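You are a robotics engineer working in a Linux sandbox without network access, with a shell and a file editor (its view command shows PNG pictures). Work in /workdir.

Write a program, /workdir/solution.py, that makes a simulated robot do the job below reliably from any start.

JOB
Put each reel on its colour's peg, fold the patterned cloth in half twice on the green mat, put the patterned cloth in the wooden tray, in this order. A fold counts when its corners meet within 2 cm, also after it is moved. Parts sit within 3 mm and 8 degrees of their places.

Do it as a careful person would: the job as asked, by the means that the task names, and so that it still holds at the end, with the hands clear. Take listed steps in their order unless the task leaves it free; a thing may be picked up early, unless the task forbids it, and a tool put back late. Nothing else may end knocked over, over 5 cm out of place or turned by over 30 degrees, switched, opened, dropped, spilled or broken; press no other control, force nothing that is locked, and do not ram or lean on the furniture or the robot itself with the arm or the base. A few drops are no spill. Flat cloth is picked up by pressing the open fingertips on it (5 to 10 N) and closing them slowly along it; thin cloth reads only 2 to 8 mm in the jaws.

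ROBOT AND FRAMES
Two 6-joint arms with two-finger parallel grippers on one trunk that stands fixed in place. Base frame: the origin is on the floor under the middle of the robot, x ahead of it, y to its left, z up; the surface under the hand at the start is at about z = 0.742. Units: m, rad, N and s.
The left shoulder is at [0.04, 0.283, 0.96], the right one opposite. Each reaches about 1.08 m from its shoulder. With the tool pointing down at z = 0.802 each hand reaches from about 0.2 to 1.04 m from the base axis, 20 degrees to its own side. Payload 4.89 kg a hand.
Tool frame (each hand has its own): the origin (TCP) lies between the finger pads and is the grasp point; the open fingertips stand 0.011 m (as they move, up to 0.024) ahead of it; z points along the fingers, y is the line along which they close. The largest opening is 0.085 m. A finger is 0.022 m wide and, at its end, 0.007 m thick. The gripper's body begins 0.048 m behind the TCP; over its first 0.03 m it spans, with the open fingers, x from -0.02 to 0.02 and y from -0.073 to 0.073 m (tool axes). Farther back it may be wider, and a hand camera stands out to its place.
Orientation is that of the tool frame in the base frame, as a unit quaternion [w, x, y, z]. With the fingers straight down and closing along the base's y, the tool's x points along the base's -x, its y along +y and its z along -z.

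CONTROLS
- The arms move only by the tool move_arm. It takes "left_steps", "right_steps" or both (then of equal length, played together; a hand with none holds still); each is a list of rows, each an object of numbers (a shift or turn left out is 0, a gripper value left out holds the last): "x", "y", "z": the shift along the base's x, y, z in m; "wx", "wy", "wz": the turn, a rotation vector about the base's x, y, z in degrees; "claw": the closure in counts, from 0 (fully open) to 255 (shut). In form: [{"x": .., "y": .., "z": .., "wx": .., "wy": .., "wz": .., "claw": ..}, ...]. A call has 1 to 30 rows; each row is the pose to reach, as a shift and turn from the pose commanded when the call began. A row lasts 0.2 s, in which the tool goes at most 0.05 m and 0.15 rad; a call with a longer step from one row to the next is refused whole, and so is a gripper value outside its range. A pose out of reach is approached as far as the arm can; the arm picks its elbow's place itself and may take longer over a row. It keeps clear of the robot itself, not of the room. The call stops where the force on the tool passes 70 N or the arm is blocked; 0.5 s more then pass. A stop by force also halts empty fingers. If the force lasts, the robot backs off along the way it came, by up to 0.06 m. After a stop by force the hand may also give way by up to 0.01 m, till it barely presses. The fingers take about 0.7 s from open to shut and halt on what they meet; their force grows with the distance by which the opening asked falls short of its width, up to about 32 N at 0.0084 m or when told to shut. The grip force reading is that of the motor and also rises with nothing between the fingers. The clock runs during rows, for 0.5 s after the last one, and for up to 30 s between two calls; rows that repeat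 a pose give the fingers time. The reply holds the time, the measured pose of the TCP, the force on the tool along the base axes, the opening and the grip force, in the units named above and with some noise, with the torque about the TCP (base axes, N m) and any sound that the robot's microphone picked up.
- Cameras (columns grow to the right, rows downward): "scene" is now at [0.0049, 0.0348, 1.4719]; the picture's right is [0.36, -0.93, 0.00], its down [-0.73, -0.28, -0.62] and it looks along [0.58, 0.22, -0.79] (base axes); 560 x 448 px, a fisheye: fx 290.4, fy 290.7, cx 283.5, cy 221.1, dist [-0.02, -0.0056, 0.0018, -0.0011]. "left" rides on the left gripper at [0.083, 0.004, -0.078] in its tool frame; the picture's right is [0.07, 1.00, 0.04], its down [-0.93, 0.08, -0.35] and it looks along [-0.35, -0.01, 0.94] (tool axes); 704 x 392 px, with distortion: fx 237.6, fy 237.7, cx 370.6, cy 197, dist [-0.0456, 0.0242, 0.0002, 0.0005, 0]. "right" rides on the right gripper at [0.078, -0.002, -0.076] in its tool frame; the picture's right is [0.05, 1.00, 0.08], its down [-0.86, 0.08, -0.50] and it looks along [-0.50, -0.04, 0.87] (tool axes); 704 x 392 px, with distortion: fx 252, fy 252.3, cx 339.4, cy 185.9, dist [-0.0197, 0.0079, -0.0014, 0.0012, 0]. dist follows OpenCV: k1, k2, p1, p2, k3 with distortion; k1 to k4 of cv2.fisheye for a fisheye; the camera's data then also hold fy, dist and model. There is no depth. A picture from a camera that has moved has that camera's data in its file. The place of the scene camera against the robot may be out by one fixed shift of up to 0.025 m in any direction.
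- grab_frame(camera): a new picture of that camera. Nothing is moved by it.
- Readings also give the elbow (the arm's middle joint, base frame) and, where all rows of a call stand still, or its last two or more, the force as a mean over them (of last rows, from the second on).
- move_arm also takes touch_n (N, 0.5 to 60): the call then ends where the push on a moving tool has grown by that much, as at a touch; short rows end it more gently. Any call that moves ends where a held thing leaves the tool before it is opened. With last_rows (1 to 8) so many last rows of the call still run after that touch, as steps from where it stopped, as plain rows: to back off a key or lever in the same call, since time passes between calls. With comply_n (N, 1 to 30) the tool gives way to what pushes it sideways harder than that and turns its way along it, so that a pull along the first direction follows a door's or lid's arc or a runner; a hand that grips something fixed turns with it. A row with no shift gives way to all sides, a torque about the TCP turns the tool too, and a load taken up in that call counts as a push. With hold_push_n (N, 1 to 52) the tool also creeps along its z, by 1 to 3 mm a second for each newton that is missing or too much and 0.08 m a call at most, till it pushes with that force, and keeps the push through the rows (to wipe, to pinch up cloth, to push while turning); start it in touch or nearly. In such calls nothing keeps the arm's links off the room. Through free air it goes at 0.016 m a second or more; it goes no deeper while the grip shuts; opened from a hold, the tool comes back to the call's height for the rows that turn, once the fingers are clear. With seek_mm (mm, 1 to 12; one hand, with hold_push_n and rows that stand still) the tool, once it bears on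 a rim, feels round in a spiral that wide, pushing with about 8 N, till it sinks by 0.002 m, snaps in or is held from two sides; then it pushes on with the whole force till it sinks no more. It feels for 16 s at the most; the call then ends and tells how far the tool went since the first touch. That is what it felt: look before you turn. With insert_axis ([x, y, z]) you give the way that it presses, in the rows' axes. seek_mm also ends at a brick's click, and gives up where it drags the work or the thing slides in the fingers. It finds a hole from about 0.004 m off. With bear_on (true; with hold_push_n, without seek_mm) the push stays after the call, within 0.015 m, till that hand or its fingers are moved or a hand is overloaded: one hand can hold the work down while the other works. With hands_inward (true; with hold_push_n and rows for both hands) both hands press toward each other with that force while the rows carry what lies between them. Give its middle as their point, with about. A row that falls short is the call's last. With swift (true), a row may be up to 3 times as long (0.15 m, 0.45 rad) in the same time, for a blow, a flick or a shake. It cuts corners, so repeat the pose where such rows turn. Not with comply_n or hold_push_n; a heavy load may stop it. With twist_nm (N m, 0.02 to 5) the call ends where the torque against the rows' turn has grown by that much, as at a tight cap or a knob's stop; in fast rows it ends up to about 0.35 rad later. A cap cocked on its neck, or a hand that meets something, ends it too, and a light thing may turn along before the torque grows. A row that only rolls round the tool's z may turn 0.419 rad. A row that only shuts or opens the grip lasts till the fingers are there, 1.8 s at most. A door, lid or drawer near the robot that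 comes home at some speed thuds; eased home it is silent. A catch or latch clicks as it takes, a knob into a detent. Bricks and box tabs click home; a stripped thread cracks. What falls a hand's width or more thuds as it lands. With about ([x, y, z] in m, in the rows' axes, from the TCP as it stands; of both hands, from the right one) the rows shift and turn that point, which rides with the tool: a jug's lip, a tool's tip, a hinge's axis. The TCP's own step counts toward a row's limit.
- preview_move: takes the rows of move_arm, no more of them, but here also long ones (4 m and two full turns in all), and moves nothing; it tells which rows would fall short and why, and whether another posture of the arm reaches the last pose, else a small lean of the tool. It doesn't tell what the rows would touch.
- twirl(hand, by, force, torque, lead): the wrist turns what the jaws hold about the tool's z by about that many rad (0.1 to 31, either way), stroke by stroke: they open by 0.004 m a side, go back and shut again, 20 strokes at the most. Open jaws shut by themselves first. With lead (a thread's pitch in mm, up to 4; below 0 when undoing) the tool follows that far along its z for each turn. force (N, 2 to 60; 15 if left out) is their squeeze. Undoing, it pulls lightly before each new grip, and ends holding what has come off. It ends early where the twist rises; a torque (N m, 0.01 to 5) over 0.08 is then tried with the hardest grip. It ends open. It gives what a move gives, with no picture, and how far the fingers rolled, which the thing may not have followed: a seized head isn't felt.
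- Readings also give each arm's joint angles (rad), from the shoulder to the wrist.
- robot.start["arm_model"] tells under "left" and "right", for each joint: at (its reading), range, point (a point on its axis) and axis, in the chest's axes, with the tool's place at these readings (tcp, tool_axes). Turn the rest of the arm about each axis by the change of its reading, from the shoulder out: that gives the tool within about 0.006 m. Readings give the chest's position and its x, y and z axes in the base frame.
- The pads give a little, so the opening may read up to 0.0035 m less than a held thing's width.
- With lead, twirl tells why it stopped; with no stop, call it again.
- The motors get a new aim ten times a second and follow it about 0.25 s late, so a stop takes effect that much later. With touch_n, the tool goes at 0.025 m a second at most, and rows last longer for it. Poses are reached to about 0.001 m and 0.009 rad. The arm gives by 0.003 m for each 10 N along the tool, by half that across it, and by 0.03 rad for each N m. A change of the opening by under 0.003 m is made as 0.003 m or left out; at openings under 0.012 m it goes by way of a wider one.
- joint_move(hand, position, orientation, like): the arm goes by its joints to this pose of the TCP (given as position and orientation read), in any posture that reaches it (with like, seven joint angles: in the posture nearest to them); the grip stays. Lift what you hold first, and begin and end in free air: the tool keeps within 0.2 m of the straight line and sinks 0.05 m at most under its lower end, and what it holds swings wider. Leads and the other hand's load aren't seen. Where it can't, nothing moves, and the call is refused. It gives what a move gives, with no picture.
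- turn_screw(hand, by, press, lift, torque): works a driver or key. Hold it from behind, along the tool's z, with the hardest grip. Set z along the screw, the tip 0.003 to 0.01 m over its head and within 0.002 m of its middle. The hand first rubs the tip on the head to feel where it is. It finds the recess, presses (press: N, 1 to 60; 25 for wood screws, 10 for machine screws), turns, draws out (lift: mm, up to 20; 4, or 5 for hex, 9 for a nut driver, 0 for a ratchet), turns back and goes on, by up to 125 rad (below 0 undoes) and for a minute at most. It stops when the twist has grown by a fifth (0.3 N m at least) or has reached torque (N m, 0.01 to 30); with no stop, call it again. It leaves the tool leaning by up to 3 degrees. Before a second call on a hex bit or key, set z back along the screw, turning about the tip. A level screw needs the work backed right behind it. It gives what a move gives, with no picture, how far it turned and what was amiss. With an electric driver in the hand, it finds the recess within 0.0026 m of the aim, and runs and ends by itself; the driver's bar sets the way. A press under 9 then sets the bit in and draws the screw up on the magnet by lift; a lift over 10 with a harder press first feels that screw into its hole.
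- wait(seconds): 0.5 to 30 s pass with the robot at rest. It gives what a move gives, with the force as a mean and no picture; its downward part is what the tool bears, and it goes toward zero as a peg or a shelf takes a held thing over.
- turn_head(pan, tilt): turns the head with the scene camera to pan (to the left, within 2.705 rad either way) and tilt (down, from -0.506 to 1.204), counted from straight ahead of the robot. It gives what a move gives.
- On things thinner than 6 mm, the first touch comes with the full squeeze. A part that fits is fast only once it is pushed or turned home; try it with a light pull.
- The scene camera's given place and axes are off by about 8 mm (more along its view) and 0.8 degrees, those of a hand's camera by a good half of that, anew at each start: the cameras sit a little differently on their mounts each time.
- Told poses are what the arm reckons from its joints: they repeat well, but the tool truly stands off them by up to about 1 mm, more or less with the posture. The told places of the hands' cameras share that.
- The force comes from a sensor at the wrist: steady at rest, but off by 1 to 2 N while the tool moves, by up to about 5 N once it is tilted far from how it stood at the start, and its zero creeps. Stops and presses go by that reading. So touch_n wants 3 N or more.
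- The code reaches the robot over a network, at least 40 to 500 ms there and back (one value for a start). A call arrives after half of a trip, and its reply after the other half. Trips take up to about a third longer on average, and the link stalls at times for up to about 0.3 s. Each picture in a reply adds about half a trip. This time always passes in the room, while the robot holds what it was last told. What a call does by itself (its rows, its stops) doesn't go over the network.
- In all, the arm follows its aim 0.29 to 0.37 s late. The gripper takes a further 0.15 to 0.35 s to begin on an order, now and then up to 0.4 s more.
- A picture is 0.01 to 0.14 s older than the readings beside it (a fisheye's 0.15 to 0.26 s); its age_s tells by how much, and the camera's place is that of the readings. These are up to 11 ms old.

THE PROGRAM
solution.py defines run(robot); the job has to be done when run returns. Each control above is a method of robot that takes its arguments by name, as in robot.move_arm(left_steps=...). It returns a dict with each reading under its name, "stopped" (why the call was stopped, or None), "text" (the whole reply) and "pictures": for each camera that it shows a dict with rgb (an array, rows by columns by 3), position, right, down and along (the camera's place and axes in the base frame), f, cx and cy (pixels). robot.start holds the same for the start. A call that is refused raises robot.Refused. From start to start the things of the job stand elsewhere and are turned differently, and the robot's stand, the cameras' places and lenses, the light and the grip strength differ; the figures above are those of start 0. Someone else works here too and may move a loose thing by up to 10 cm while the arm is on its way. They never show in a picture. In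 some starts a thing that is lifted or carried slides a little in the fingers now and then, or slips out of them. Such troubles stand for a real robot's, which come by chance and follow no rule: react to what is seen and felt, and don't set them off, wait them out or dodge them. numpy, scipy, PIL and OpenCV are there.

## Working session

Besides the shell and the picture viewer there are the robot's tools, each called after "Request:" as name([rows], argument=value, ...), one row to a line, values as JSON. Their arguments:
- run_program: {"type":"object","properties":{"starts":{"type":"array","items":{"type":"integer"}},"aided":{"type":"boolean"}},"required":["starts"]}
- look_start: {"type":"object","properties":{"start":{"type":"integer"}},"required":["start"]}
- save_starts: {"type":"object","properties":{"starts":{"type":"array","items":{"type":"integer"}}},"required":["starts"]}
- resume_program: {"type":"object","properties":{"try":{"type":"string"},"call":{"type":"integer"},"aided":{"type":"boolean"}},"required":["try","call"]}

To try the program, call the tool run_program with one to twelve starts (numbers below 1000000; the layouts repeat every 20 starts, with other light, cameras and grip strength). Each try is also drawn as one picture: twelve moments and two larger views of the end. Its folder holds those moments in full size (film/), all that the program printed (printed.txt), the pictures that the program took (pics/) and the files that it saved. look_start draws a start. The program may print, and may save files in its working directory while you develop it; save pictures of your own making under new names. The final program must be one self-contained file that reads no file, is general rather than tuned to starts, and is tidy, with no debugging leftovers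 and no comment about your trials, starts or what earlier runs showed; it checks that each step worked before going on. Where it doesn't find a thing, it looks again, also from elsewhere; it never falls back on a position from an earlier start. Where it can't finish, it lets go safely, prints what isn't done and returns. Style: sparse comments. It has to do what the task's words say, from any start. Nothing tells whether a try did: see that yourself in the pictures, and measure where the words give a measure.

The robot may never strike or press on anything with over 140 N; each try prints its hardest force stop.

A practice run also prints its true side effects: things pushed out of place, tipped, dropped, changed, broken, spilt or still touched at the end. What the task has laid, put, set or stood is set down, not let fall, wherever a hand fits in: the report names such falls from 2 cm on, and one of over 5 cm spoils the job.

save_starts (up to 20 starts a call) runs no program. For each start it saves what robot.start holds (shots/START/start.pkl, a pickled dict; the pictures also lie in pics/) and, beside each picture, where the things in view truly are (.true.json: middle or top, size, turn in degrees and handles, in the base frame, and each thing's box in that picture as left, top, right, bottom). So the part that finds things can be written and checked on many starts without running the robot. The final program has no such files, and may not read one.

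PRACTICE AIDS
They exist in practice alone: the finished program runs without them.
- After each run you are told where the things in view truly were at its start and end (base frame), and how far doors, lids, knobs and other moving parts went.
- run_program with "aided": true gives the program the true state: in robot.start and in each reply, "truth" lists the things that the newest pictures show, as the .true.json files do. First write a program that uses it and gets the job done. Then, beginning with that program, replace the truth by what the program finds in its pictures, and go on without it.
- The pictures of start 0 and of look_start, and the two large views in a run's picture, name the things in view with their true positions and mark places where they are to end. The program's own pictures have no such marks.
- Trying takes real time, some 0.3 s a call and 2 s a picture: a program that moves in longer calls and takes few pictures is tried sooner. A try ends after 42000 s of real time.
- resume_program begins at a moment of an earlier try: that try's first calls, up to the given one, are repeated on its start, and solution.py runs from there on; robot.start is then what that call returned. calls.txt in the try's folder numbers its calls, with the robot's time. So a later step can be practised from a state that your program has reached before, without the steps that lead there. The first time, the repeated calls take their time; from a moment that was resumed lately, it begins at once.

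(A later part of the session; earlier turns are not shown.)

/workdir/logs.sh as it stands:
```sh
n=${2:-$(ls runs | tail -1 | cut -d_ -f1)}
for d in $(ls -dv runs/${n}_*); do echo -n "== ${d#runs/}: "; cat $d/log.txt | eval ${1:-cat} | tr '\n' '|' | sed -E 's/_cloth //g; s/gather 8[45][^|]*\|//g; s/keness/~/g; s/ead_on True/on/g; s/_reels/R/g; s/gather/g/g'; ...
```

```bash
cd /workdir; bash logs.sh
```

```text
== 024_start41: VAR (0.11, 0.05)|R ryb|on 0,0,-1|R yb|R yb|on 0,0,-1|R b|on 0,0,-1|R |356,360,360,358 0.99 flat|~ 0.93|g 1.5/1.5|361,180,355,174 0.97 f1 4,0 3,0|~ 0.94|174,358,174,358 0.97 f1 1,4 1,3|~ 0.97|171,295,179,303 0.96 f1 1,4 1,2|~ 0.96|g 2.5/1.9|185,179,173,155 0.95 [0,11 3,5 10,-5] MAX 18 top 20|~ 0.92|156,184,174,181 0.94 [-11,-2 -5,2 3,11] MAX 19 top 20|scoop 85.3/1.5|END [-12,0 -6,2 2,10] MAX 17 top 24|
== 024_start42: VAR (0, 0.06)|R ryb|on 0,0,0|R yb|on 0,0,0|R b|on 1,0,0|R |355,359,358,357 0.99 flat|~ 0.97|g 1.5/1.5|358,179,357,173 0.97 f1 -1,1 -5,0|~ 0.92|173,358,182,354 0.97 f1 -1,0 -1,-5|~ 0.93|181,339,179,300 0.95 f1 0,-1 -1,-5|~ 0.95|g 2.5/2.1|184,168,175,166 0.95 [-1,10 1,7 4,3] MAX 10 top 21|~ 0.88|164,183,167,175 0.95 [-10,-3 -8,-1 -4,3] MAX 10 top 20|scoop 84.7/1.5|END [-8,-1 -7,-1 -5,1] MAX 8 top 25|
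== 024_start46: VAR (0, 0.06)|R ryb|on 0,0,0|R ry|R ry|on 0,0,0|R y|on 0,0,0|R |357,359,361,356 0.99 flat|~ 0.97|g 1.5/1.5|361,174,355,174 0.97 f1 2,1 -3,0|~ 0.94|177,359,176,353 0.97 f1 -1,3 -1,-2|~ 0.95|171,358,191,302 0.94 f1 1,3 0,-2|~ 0.94|g 1.9/2.5|176,182,175,151 0.96 [4,7 6,1 3,2] MAX 8 top 21|~ 0.89|148,173,178,178 0.94 [-7,4 0,6 -2,4] MAX 8 top 21|scoop 85.3/1.9|END [-4,4 0,4 -2,2] MAX 5 top 23|
== 024_start48: VAR (0.11, 0.06)|R ryb|t 0,0,30 [0.4, -0.5, -0.9]|on -6,1,0|R yb|t 0,1,28 [0.1, -0.1, 0.8]|   STOP 141.1 stopped in row 2 (right hand): it sank and bears again, or is held from two sides; the commanded pose is now t|on 0,0,-2|R y|on 0,0,0|R |356,357,359,358 0.99 flat|~ 0.97|g 1.4/1.4|363,176,355,177 0.98 f1 -2,-3 2,-3|~ 0.94|175,357,177,357 0.97 f1 3,-2 2,3|~ 0.96|172,292,176,303 0.97 f1 3,-1 4,2|~ 0.94|g 2.5/2.5|175,174,177,162 0.96 [8,-1 7,-1 11,-1] MAX 11 top 20|~ 0.92|158,170,174,180 0.95 [0,8 1,6 1,11] MAX 11 top 20|scoop 85.3/1.4|END [0,8 1,6 0,10] MAX 12 top 21|
== 024_start49: VAR (0.11, 0.06)|R ryb|on 0,0,0|R rb|on 0,0,1|R r|on 1,0,0|R |355,358,361,358 0.99 flat|~ 0.98|g 1.6/1.6|361,178,356,176 0.98 f1 3,-1 3,-2|~ 0.95|174,359,178,357 0.97 f1 1,2 2,2|~ 0.94|173,297,178,301 0.96 f1 2,2 2,2|~ 0.96|g 2.0/2.7|177,166,178,163 0.95 [7,-1 6,-5 7,-4] MAX 8 top 12|~ 0.92|156,176,166,178 0.95 [0,6 5,6 3,7] MAX 7 top 13|scoop 85.0/1.6|END [3,9 5,7 3,7] MAX 9 top 18|
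== 024_start50: VAR (0.11, 0.06)|R ryb|on 1,0,1|R rb|on -1,0,0|R b|on 1,0,1|R |357,359,360,358 0.99 flat|~ 0.92|g 1.6/1.6|363,180,356,175 0.97 f1 -2,-2 0,-2|~ 0.95|179,360,177,356 0.97 f1 2,-2 2,0|~ 0.97|179,291,172,306 0.97 f1 3,-3 1,-1|~ 0.94|g 2.1/1.6|188,167,178,161 0.95 [-3,11 -7,12 5,1] MAX 16 top 15|~ 0.92|162,186,166,176 0.95 [-12,-2 -14,-5 0,5] MAX 17 top 16|scoop 85.1/1.6|END [-10,-1 -16,-10 -4,2] MAX 18 top 17|
== 024_start52: VAR (0.11, 0.05)|R ryb|on -1,0,1|R yb|on 1,0,1|R b|R b|on 0,0,1|R |357,358,361,357 0.99 flat|~ 0.96|g 1.6/1.9|361,176,357,178 0.97 f1 3,1 -2,1|~ 0.95|177,357,179,355 0.97 f1 -1,3 -1,-2|~ 0.93|175,294,180,304 0.97 f1 0,2 0,-3|~ 0.96|g 2.4/2.4|184,164,174,165 0.96 [5,7 7,2 7,-1] MAX 8 top 20|~ 0.92|162,180,163,177 0.94 [-6,6 -1,8 2,8] MAX 8 top 20|scoop 84.8/1.6|END [-7,6 -2,8 2,7] MAX 9 top 19|
== 024_start54: VAR (0, 0.06)|R ryb|on 0,0,1|R yb|t 0,0,30 [0.7, -0.3, -0.3]|   STOP 123.6 stopped in row 2 (right hand): it sank and bears again, or is held from two sides; the commanded pose is now t|on -4,0,1|R b|on 0,0,1|R |357,358,360,358 0.99 flat|~ 0.97|g 2.0/1.6|359,180,355,171 0.98 f1 1,0 -3,0|~ 0.93|172,357,183,355 0.97 f1 0,0 0,-4|~ 0.97|173,327,181,306 0.97 f1 1,1 -1,-4|~ 0.93|g 2.4/2.0|181,175,175,160 0.96 [6,7 3,7 5,3] MAX 9 top 14|~ 0.93|161,180,170,176 0.95 [-8,4 -7,1 -3,4] MAX 9 top 14|scoop 85.2/1.6|END [-6,10 -6,4 -4,4] MAX 11 top 19|
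== 024_start55: VAR (0, 0.06)|R ryb|on 0,0,1|R yb|on 0,0,0|R b|on 1,0,0|R |355,356,360,357 0.99 flat|~ 0.96|g 1.5/1.5|362,177,354,172 0.98 f1 0,-2 1,-2|~ 0.94|175,357,182,359 0.97 f1 1,0 2,-1|~ 0.96|173,325,181,306 0.97 f1 2,0 1,0|~ 0.95|g 1.9/2.2|173,176,180,150 0.95 [12,-2 11,-3 15,-9] MAX 17 top 30|~ 0.92|148,172,175,179 0.94 [5,11 5,10 12,13] MAX 17 top 30|scoop 85.1/1.9|END [9,14 5,7 9,12] MAX 16 top 24|
== 024_start56: VAR (0.11, 0.06)|R ryb|on 0,0,1|R ry|R ry|on 0,0,0|R r|   STOP 202.1 stopped in row 8 (right hand): the held thing left the tool; the commanded pose is now the measured one|Not done: reels on their pegs, first fold, second fold, cloth in the tray (a reel or its peg is not in sight).|let_go |END flat|
== 024_start57: VAR (0.11, 0.05)|R ryb|on 0,0,1|R ry|on 0,0,0|R y|on 0,0,0|R |355,358,360,357 0.99 flat|~ 0.97|g 1.9/1.7|361,179,355,174 0.98 f1 -1,-1 -2,-1|~ 0.95|175,359,181,356 0.97 f1 1,-1 1,-2|~ 0.95|175,296,179,296 0.96 f1 1,-2 4,-1|~ 0.95|g 2.4/2.4|180,171,177,161 0.95 [8,4 7,3 10,0] MAX 10 top 16|~ 0.90|155,178,166,175 0.94 [-4,7 -4,6 -1,9] MAX 9 top 16|scoop 85.2/1.9|END [-2,12 -4,8 -2,9] MAX 12 top 25|
== 024_start59: VAR (0, 0.06)|R ryb|R ryb|on 0,0,1|R yb|on 0,0,1|R b|on 1,0,1|R |356,359,361,357 0.99 flat|~ 0.96|g 2.0/2.0|360,179,356,175 0.97 f1 3,-1 1,-1|~ 0.93|173,359,179,357 0.97 f1 1,3 1,1|~ 0.95|171,336,184,305 0.96 f1 3,1 2,0|~ 0.94|g 2.4/2.4|176,177,178,150 0.95 [1,1 -1,-1 7,-5] MAX 8 top 13|~ 0.90|146,177,177,177 0.95 [-1,1 1,-1 6,7] MAX 9 top 13|scoop 84.7/1.1|END [0,0 -2,-6 1,4] MAX 10 top 17|
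```

```bash
cd /workdir && wc -l src/*.py dev/*.py && cat src/a_head.py src/b_arms.py src/c_view.py
```

```text
   54 src/a_head.py
   80 src/b_arms.py
   75 src/c_view.py
  240 src/d_see.py
  399 src/e_job.py
  112 dev/base0.py
   33 dev/dbg.py
   38 dev/e1.py
   33 dev/e10.py
   28 dev/e11.py
   41 dev/e12.py
   51 dev/e13.py
   22 dev/e14.py
   22 dev/e15.py
   20 dev/e16.py
   31 dev/e17.py
   26 dev/e18.py
   32 dev/e2.py
   34 dev/e3.py
   33 dev/e4.py
   35 dev/e5.py
   53 dev/e6.py
   57 dev/e7.py
   62 dev/e8.py
   30 dev/e9.py
   25 dev/f1.py
   13 dev/f2.py
   22 dev/f3.py
    8 dev/f4.py
   28 dev/lib1.py
   27 dev/lib2.py
   48 dev/lib3.py
   28 dev/lib4.py
   45 dev/trace.py
 1885 total
"""Puts the reels on their pegs, folds the cloth twice on the mat and lays it in the tray."""
from collections import namedtuple
from contextlib import suppress
from itertools import combinations, product

import cv2
import numpy as np
from scipy import ndimage
from scipy.optimize import least_squares
from scipy.spatial.transform import Rotation as Rot

HANDS = ('left', 'right')
SIDE = {'left': 1, 'right': -1}
UP = np.array([0.0, 0.0, 1.0])
ROUGH_TABLE = 0.742
OPEN = 0.085
TIP = 0.0245
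HUES = {'red': 357, 'yellow': 46, 'blue': 228}
REEL_HEIGHT, REEL_RADIUS = 0.042, 0.015
SEAT_HEIGHT, RIM_HEIGHT = 0.012, 0.031

Aim = namedtuple('Aim', 'pos rot opening', defaults=(None, None, None))
Box = namedtuple('Box', 'centre yaw size')


class Trouble(Exception):
    pass


class Retry(Trouble):
    """A trouble after which the step can be begun again."""


def at(xy, z):
    return np.array([xy[0], xy[1], z])


def heading(yaw):
    return np.array([np.cos(yaw), np.sin(yaw), 0.0])


def apart(a, b):
    return float(np.hypot(a[0] - b[0], a[1] - b[1]))


def down(yaw=0.0, lean=0.0, toward=0.0):
    """Fingers down and turned by yaw, their tips leaning by lean degrees toward a heading."""
    tilt = Rot.from_rotvec(heading(toward - np.pi / 2) * np.radians(lean))
    return tilt * Rot.from_rotvec(UP * yaw) * Rot.from_quat([0, 1, 0, 0])


def tip_length(opening):
    return np.interp(opening, [0, 0.031, 0.045, 0.065, OPEN], [TIP, 0.0243, 0.0227, 0.0186, 0.011])


class Arms:
    """Straight moves of the two hands, and pictures from the cameras."""

    def __init__(self, robot):
        self.robot, self.reading = robot, robot.start
        self.aim = {hand: self.pose(hand) for hand in HANDS}
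        self.mount = {hand: np.zeros(6) for hand in HANDS}
        self.white = {camera: white_of(picture) for camera, picture in robot.start['pictures'].items()}

    def pose(self, hand):
        return Aim(np.array(self.reading[hand + '_position']),
                   Rot.from_quat(np.roll(self.reading[hand + '_orientation'], -1)), self.reading[hand + '_opening'])

    @staticmethod
    def overreach(hand, aim):
        """The level shift by which an aim lies too far from the shoulder, or too near."""
        wrist = aim.pos - aim.rot.apply(UP * 0.242) - (0.06, 0.42 * SIDE[hand], 0.96)
        farthest = np.hypot(np.sqrt(0.80 ** 2 - wrist[2] ** 2) + 0.09, 0.127)
        radius = np.hypot(*wrist[:2])
        return at(wrist, 0) * (1 - np.clip(radius, 0.28, farthest) / radius)

    def reachable(self, hand, aim):
        return aim._replace(pos=aim.pos - self.overreach(hand, aim))

    def move(self, *legs, **options):
        """Plays legs in one go; each is the hands' aims and the least number of rows to take."""
        paths = {hand: [self.aim[hand]] for hand in legs[0][0]}
        for aims, rows in legs:
            steps = {}
            for hand, aim in aims.items():
                last = paths[hand][-1]
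                shift = np.zeros(3) if aim.pos is None else aim.pos - last.pos
                turn = np.zeros(3) if aim.rot is None else (aim.rot * last.rot.inv()).as_rotvec()
                rows = int(np.ceil(max(rows, np.linalg.norm(shift) / 0.048, np.linalg.norm(turn) / 0.14)))
                steps[hand] = last, shift, turn
            for hand, (last, shift, turn) in steps.items():
                paths[hand] += [Aim(last.pos + shift * k, Rot.from_rotvec(turn * k) * last.rot, aims[hand].opening)
                                for k in np.arange(1, rows + 1) / rows]
        for first in range(1, len(paths[hand]), 30):
            part = {hand: path[first:first + 30] for hand, path in paths.items()}
            rows = {hand + '_steps': [self.row(hand, aim) for aim in path] for hand, path in part.items()}
            self.reading = self.robot.move_arm(**rows, **options)
            stop, short = self.reading['stopped'], 'out of reach' in self.reading['text']
            for hand, path in part.items():
                self.aim[hand] = self.pose(hand) if stop or short or 'hold_push_n' in options else path[-1]
            if stop and 'left the tool' in stop:
                raise Retry('something slipped out of the fingers')
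            if short:
                raise Trouble('a pose is out of reach')
            if stop and not options:
                raise Trouble(stop)
            if stop:
                return True
        return False

    def row(self, hand, aim):
        base = self.aim[hand]
        change = [*(aim.pos - base.pos), *(aim.rot * base.rot.inv()).as_rotvec(degrees=True)]
        row = dict(zip(('x', 'y', 'z', 'wx', 'wy', 'wz'), map(float, change)))
        if aim.opening is not None:
            row['claw'] = float(np.clip(255 * (1 - aim.opening / OPEN), 0, 255))
        return row

    def go(self, hand, pos=None, rot=None, opening=None, rows=1, **options):
        return self.move(({hand: Aim(pos, rot, opening)}, rows), **options)

    def travel(self, aims, clear):
        """Up to a clear height, across, and down to the aims."""
        def above(hand, aim):
            return self.reachable(hand, aim._replace(pos=at(aim.pos, max(aim.pos[2], clear))))
        self.move(({hand: above(hand, self.aim[hand]._replace(opening=None)) for hand in aims}, 1),
                  ({hand: above(hand, aim) for hand, aim in aims.items()}, 1), (aims, 1))

    def look(self, camera):
        self.reading = self.robot.wait(seconds=0.5)
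        picture = self.robot.grab_frame(camera=camera)['pictures'][camera]
        tool = self.pose(camera) if camera in HANDS else None
        return View(picture, self.white[camera], tool, self.mount.get(camera))


class Grid:
    """A square of the table seen from above: columns run along x, rows along y."""

    def __init__(self, centre, half, cell):
        self.cell = cell
        self.origin = np.array(centre[:2]) - half
        steps = np.arange(int(2 * half / cell) + 1)
        self.xy = self.place(np.dstack(np.meshgrid(steps, steps)))

    def place(self, cells):
        return self.origin + np.asarray(cells, float) * self.cell

    def points(self, z):
        return np.dstack([self.xy, np.full(self.xy.shape[:2], z)])

    def disc(self, diameter):
        n = int(diameter / self.cell) // 2 * 2 + 1
        return cv2.getStructuringElement(cv2.MORPH_ELLIPSE, (n, n))


def white_of(picture):
    pixels = np.float32(picture['rgb']).reshape(-1, 3)
    pixels = pixels[pixels.max(1) < 248]
    dimmest = pixels.min(1)
    return np.median(pixels[dimmest >= np.percentile(dimmest, 90)], axis=0)


class View:
    """A white-balanced picture and its camera; tool is the pose of the hand that carries it."""

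    def __init__(self, picture, white, tool=None, mount=None):
        self.data, self.tool = picture, tool
        self.rgb = np.float32(picture['rgb']) / white
        self.remount(mount)

    def remount(self, mount):
        self.eye = np.array(self.data['position'], float)
        self.axes = np.array([self.data[k] for k in ('right', 'down', 'along')], float)
        if self.tool:
            turn = self.tool.rot
            self.eye += turn.apply(mount[:3])
            self.axes = Rot.from_rotvec(turn.apply(mount[3:])).apply(self.axes)

    def sample(self, points):
        """The colours at points in space, and which of them are in sight."""
        d = self.data
        x, y, z = np.moveaxis((points - self.eye) @ self.axes.T, -1, 0)
        x, y = x / np.maximum(z, 1e-3), y / np.maximum(z, 1e-3)
        r2 = x * x + y * y + 1e-12
        if d['model'] == 'fisheye':
            angle = np.arctan(np.sqrt(r2))
            gain = angle * np.polyval([*d['dist'][::-1], 1], angle ** 2) / np.sqrt(r2)
            x, y = x * gain, y * gain
        else:
            k1, k2, p1, p2, k3 = d['dist']
            gain = np.polyval([k3, k2, k1, 1], r2) + 2 * (p1 * y + p2 * x)
            x, y = x * gain + p2 * r2, y * gain + p1 * r2
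        col, row = np.float32(d['cx'] + d['f'] * x), np.float32(d['cy'] + d['fy'] * y)
        rows, cols = self.rgb.shape[:2]
        seen = (z > 0.01) & (r2 < 3.5) & (col > 1) & (col < cols - 2) & (row > 1) & (row < rows - 2)
        if self.tool:
            frame = self.tool.rot.as_matrix()
            eye, rays = (self.eye - self.tool.pos) @ frame, (points - self.eye) @ frame
            for face in (0.02, -0.02):
                hit = eye + rays * ((face - eye[0]) / np.minimum(rays[..., :1], -1e-6))
                between = (abs(hit[..., 1]) < self.tool.opening / 2 - 0.002) & (hit[..., 2] > -0.035)
                seen &= between | (abs(hit[..., 1]) > 0.078) | (hit[..., 2] > tip_length(self.tool.opening))
        return cv2.remap(self.rgb, col, row, cv2.INTER_LINEAR) * seen[..., None], seen

    def shift(self, points, z):
        """Points moved along their lines of sight to the height z."""
        rays = points - self.eye
        return self.eye + rays * (z - self.eye[2]) / rays[..., 2:]
```

```bash
cd /workdir && cat src/d_see.py
```

```text
def excess(image, a, b):
    """By what share of the brightness the colour channel a exceeds b."""
    return (image[..., 'rgb'.index(a)] - image[..., 'rgb'.index(b)]) / (image.max(-1) + 0.05)


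def opened(mask, kernel):
    return cv2.morphologyEx(np.uint8(mask), cv2.MORPH_OPEN, kernel) > 0


def closed(mask, kernel):
    return cv2.morphologyEx(np.uint8(mask), cv2.MORPH_CLOSE, kernel) > 0


def patches(mask, most=12):
    """The connected parts of a mask, largest first."""
    labels, _ = ndimage.label(mask)
    return [labels == k + 1 for k in np.argsort(-np.bincount(labels.ravel())[1:])[:most]]


def box_axes(yaw):
    return np.array([heading(yaw)[:2], heading(yaw + np.pi / 2)[:2]])


def box_round(points):
    angle = np.radians(cv2.minAreaRect(np.float32(points * 1000))[2])
    yaw = (angle + np.pi / 4) % (np.pi / 2) - np.pi / 4
    local = points @ box_axes(yaw).T
    return Box((local.min(0) + local.max(0)) / 2 @ box_axes(yaw), yaw, np.ptp(local, axis=0))


def outside(box, points):
    """How far points lie outside a box; negative within it."""
    return (abs((points - box.centre) @ box_axes(box.yaw).T) - box.size / 2).max(-1)


def blurred(image, grid, sigma):
    return cv2.GaussianBlur(np.float32(image), (0, 0), sigma / grid.cell)


def find_cloth(image, grid):
    """The mask of the largest patch that is both warm in colour and patterned, or None."""
    warmth = blurred(excess(image, 'r', 'b'), grid, 0.0015)
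    patterned = blurred(abs(warmth - blurred(warmth, grid, 0.008)), grid, 0.012) > 0.05
    warm = closed((excess(image, 'r', 'g') > 0.15) & (warmth > 0.2), grid.disc(0.035))
    for patch in patches(opened(warm & patterned, grid.disc(0.06)), 1):
        if patch.sum() * grid.cell ** 2 > 0.012:
            return patch
    return None


def find_mat(image, grid):
    cloth = find_cloth(image, grid)
    if cloth is None:
        return None
    green = (excess(image, 'g', 'r') > 0.15) & (excess(image, 'g', 'b') > 0)
    for patch in patches(closed(opened(green, grid.disc(0.008)) | cloth, grid.disc(0.04))):
        box = box_round(grid.xy[patch])
        if (patch & cloth).any() and (patch & green).sum() > 0.15 * patch.sum() and np.ptp(box.size) < 0.12:
            return box
    return None


def find_tray(image, grid, mat):
    wood = (excess(image, 'r', 'b') > 0.22) & (excess(image, 'r', 'g') > 0.08) & (outside(mat, grid.xy) > -0.01)
    for patch in patches(opened(ndimage.binary_fill_holes(wood), grid.disc(0.05))):
        box = box_round(grid.xy[patch])
        filled = patch.sum() * grid.cell ** 2 / box.size.prod()
        if 0.19 < box.size.min() and box.size.max() < min(0.36, 1.15 * box.size.min()) and filled > 0.85:
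            return box
    return None


def match_patches(first, second, both, half=20, search=22):
    """Pairs of cells that show the same spot in two top views."""
    span = half + search
    usable = cv2.erode(np.uint8(both), np.ones((2 * span + 1,) * 2), borderValue=0)
    pairs = []
    for row, col in np.argwhere(usable[::30, ::30]) * 30:
        patch = first[row - half:row + half + 1, col - half:col + half + 1]
        area = second[row - span:row + span + 1, col - span:col + span + 1]
        score = cv2.matchTemplate(area, patch, cv2.TM_CCOEFF_NORMED)
        _, best, _, (x, y) = cv2.minMaxLoc(score)
        if best > 0.8 and 0 < x < 2 * search and 0 < y < 2 * search:
            fine = [(a - c) / (2 * (a - 2 * b + c)) for a, b, c in (score[y, x - 1:x + 2], score[y - 1:y + 2, x])]
            pairs.append([(col, row), (col + x + fine[0] - search, row + y + fine[1] - search)])
    return np.reshape(pairs, (-1, 2, 2))


def fit_mount(views, centre):
    """The camera's error on its mount and the height of the flat cloth that make all views agree."""
    grid = Grid(centre, 0.21, 0.001)
    state = np.append(np.zeros(6), ROUGH_TABLE)

    def misfit(trial, links):
        for view in views:
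            view.remount(trial[:6])
        gaps = [np.subtract(*[view.shift(view.eye + rays @ view.axes, trial[6])[:, :2] for view, rays in link])
                for link in links]
        return np.append(np.concatenate(gaps), trial[:6] * 0.03)

    for _ in range(2):
        images, seen = zip(*[view.sample(grid.points(state[6])) for view in views])
        cloth = [closed(excess(image, 'r', 'g') > 0.15, grid.disc(0.03)) & sight for image, sight in zip(images, seen)]
        greys = [blurred(image[..., 1], grid, 0.001) for image in images]
        links = []
        for i, j in combinations(range(len(views)), 2):
            spots = np.insert(grid.place(match_patches(greys[i], greys[j], cloth[i] & cloth[j])), 2, state[6], axis=2)
            links.append([(views[k], (spots[:, n] - views[k].eye) @ views[k].axes.T) for n, k in enumerate((i, j))])
        if sum(len(link[0][1]) > 2 for link in links) < 0.6 * len(links):
            return None
        fit = least_squares(misfit, state, args=(links,), loss='soft_l1', f_scale=0.0005, x_scale=0.01)
        state = fit.x
        error = np.percentile(abs(misfit(state, links)), 80)
    return state if error < 0.0015 else None


def colour_masks(image):
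    hue, saturation, value = np.moveaxis(cv2.cvtColor(np.float32(image), cv2.COLOR_RGB2HSV), -1, 0)
    return {name: (abs((hue - centre + 180) % 360 - 180) < (35 if name == 'blue' else 22))
            & (saturation > (0.3 if name == 'blue' else 0.45)) & (value > 0.04) for name, centre in HUES.items()}


def find_discs(view, centre, z, half=0.2):
    """The middles of the coloured discs round the pegs, by colour."""
    grid = Grid(centre, half, 0.0007)
    found = {}
    for colour, mask in colour_masks(blurred(view.sample(grid.points(z))[0], grid, 0.0007)).items():
        for patch in patches(opened(ndimage.binary_fill_holes(mask), grid.disc(0.033))):
            rim = grid.xy[patch & ~ndimage.binary_erosion(patch)]
            fit = least_squares(lambda c: np.linalg.norm(rim - c[:2], axis=1) - c[2], [*rim.mean(0), 0.02],
                                loss='cauchy', f_scale=0.0005)
            if 0.017 < fit.x[2] < 0.027 and np.percentile(abs(fit.fun), 75) < 0.001:
                found[colour] = at(fit.x, z)
    return found


def find_bores(view, centre, z, half=0.3):
    """The tops of upright reels: dark holes with wood all round."""
    grid = Grid(centre, half, 0.0007)
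    image = blurred(view.sample(grid.points(z))[0], grid, 0.001)
    wood = (excess(image, 'r', 'b') > 0.1) & (excess(image, 'r', 'b') < 0.68) & (excess(image, 'r', 'g') < 0.42)
    light = image[..., 0]
    ring = grid.disc(0.019)
    ring -= ndimage.binary_erosion(ring)
    around = cv2.erode(light * wood, ring, borderValue=0)
    depth = (around - light) / (around + 0.1)
    bores = []
    for patch in patches(depth > 0.3):
        row, col = np.round(ndimage.center_of_mass(patch)).astype(int)
        near = np.linalg.norm(grid.xy - grid.xy[row, col], axis=-1) < 0.008
        weights = np.clip(0.75 - light[near] / around[patch].max(), 0, 0.3)
        if weights.sum() * grid.cell ** 2 > 6e-6:
            bores.append(at(np.average(grid.xy[near], axis=0, weights=weights), z))
    return bores


def thread_votes(view, top):
    """How much of each colour shows on the side of a reel that faces the camera."""
    sight = view.eye - top
    facing = np.arctan2(sight[1], sight[0])
    points = np.array([[top + heading(facing + turn) * 0.012 - UP * drop for turn in np.linspace(-0.6, 0.6, 7)]
                       for drop in np.linspace(0.018, 0.03, 5)])
    masks = colour_masks(view.sample(points)[0])
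    return np.array([mask.mean() for mask in masks.values()]) * (np.hypot(*sight[:2]) / sight[2]) ** 2


def on_own_disc(view, colour, seat):
    """Whether the disc's colour shows round the foot of a reel, on the side toward the camera."""
    sight = view.eye - seat
    turns = np.arctan2(sight[1], sight[0]) + np.linspace(-1.4, 1.4, 15)
    return colour_masks(view.sample(np.array([[seat + heading(turn) * 0.0175 for turn in turns]]))[0])[colour].mean() > 0.6


def meet(views, points):
    """Where the lines of sight through points cross, and by how much they miss."""
    def spots(z):
        return np.array([view.shift(point, z) for view, point in zip(views, points)])
    fit = least_squares(lambda z: np.subtract(*spots(z[0])) * 1000, [points[0][2]])
    return spots(fit.x[0]).mean(0), np.linalg.norm(fit.fun) / 1000


def find_reels(views, centre, table):
    """The tops of the reels that two views both show, by colour."""
    reels = {}
    for pair in product(*[find_bores(view, centre, table + REEL_HEIGHT) for view in views]):
        if apart(*pair) < 0.025:
            top, miss = meet(views, pair)
            votes = sum(thread_votes(view, top) for view in views)
            if miss < 0.003 and 0.03 < top[2] - table < 0.065 and votes.max() > 0.02:
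                reels[list(HUES)[votes.argmax()]] = top
    return reels


def mosaic(views, grid, z):
    """One top view from several, each spot taken from the nearest camera that sees it."""
    images, seen = zip(*[view.sample(grid.points(z)) for view in views])
    cost = [np.linalg.norm(grid.xy - view.eye[:2], axis=-1) + 9 * ~sight for view, sight in zip(views, seen)]
    return np.choose(np.argmin(cost, axis=0)[..., None], images)


def find_outline(image, grid):
    """The cloth's four corners, from straight lines fitted to its sides."""
    cloth = find_cloth(image, grid)
    if cloth is None:
        return None
    vivid = (excess(image, 'r', 'g') > 0.15) & (excess(image, 'r', 'b') > 0.3)
    points = grid.xy[vivid & (cv2.dilate(np.uint8(cloth), grid.disc(0.016)) > 0)]
    box = box_round(points)
    lines = []
    for k in range(4):
        axes = box_axes(box.yaw + k * np.pi / 2)
        out, along = ((points - box.centre) @ axes.T).T
        ends = np.linspace(along.min() + 0.012, along.max() - 0.012, int(np.ptp(along) / 0.024) + 1)
        parts = [np.flatnonzero((along >= a) & (along < b)) for a, b in zip(ends, ends[1:])]
        edge = [part[out[part].argmax()] for part in parts if len(part)]
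        slope, offset = least_squares(lambda c: np.polyval(c, along[edge]) - out[edge], [0, np.median(out[edge])],
                                      loss='cauchy', f_scale=0.002).x
        lines.append([*(axes[0] - slope * axes[1]), -offset])
    crossings = np.cross(lines, np.roll(lines, -1, axis=0))
    return Outline(box.centre + crossings[:, :2] / crossings[:, 2:], cloth.sum() * grid.cell ** 2)


class Outline:
    """A four-sided cloth; its length runs away from the robot, its width across."""

    def __init__(self, corners, area):
        far_left, near_left, near_right, far_right = self.corners = corners
        self.centre = corners.mean(0)
        self.middle = {'left': (far_left + near_left) / 2, 'right': (far_right + near_right) / 2,
                       'near': (near_left + near_right) / 2, 'far': (far_left + far_right) / 2}
        self.length = apart(self.middle['far'], self.middle['near'])
        self.width = apart(self.middle['left'], self.middle['right'])
        x, y = self.middle['left'] - self.middle['right']
        self.yaw = np.arctan2(-x, y)
        self.filled = area / (self.length * self.width)

    def measures(self, length, width, slack):
        return max(abs(self.length - length), abs(self.width - width)) < slack and abs(self.filled - 1) < 0.1
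```

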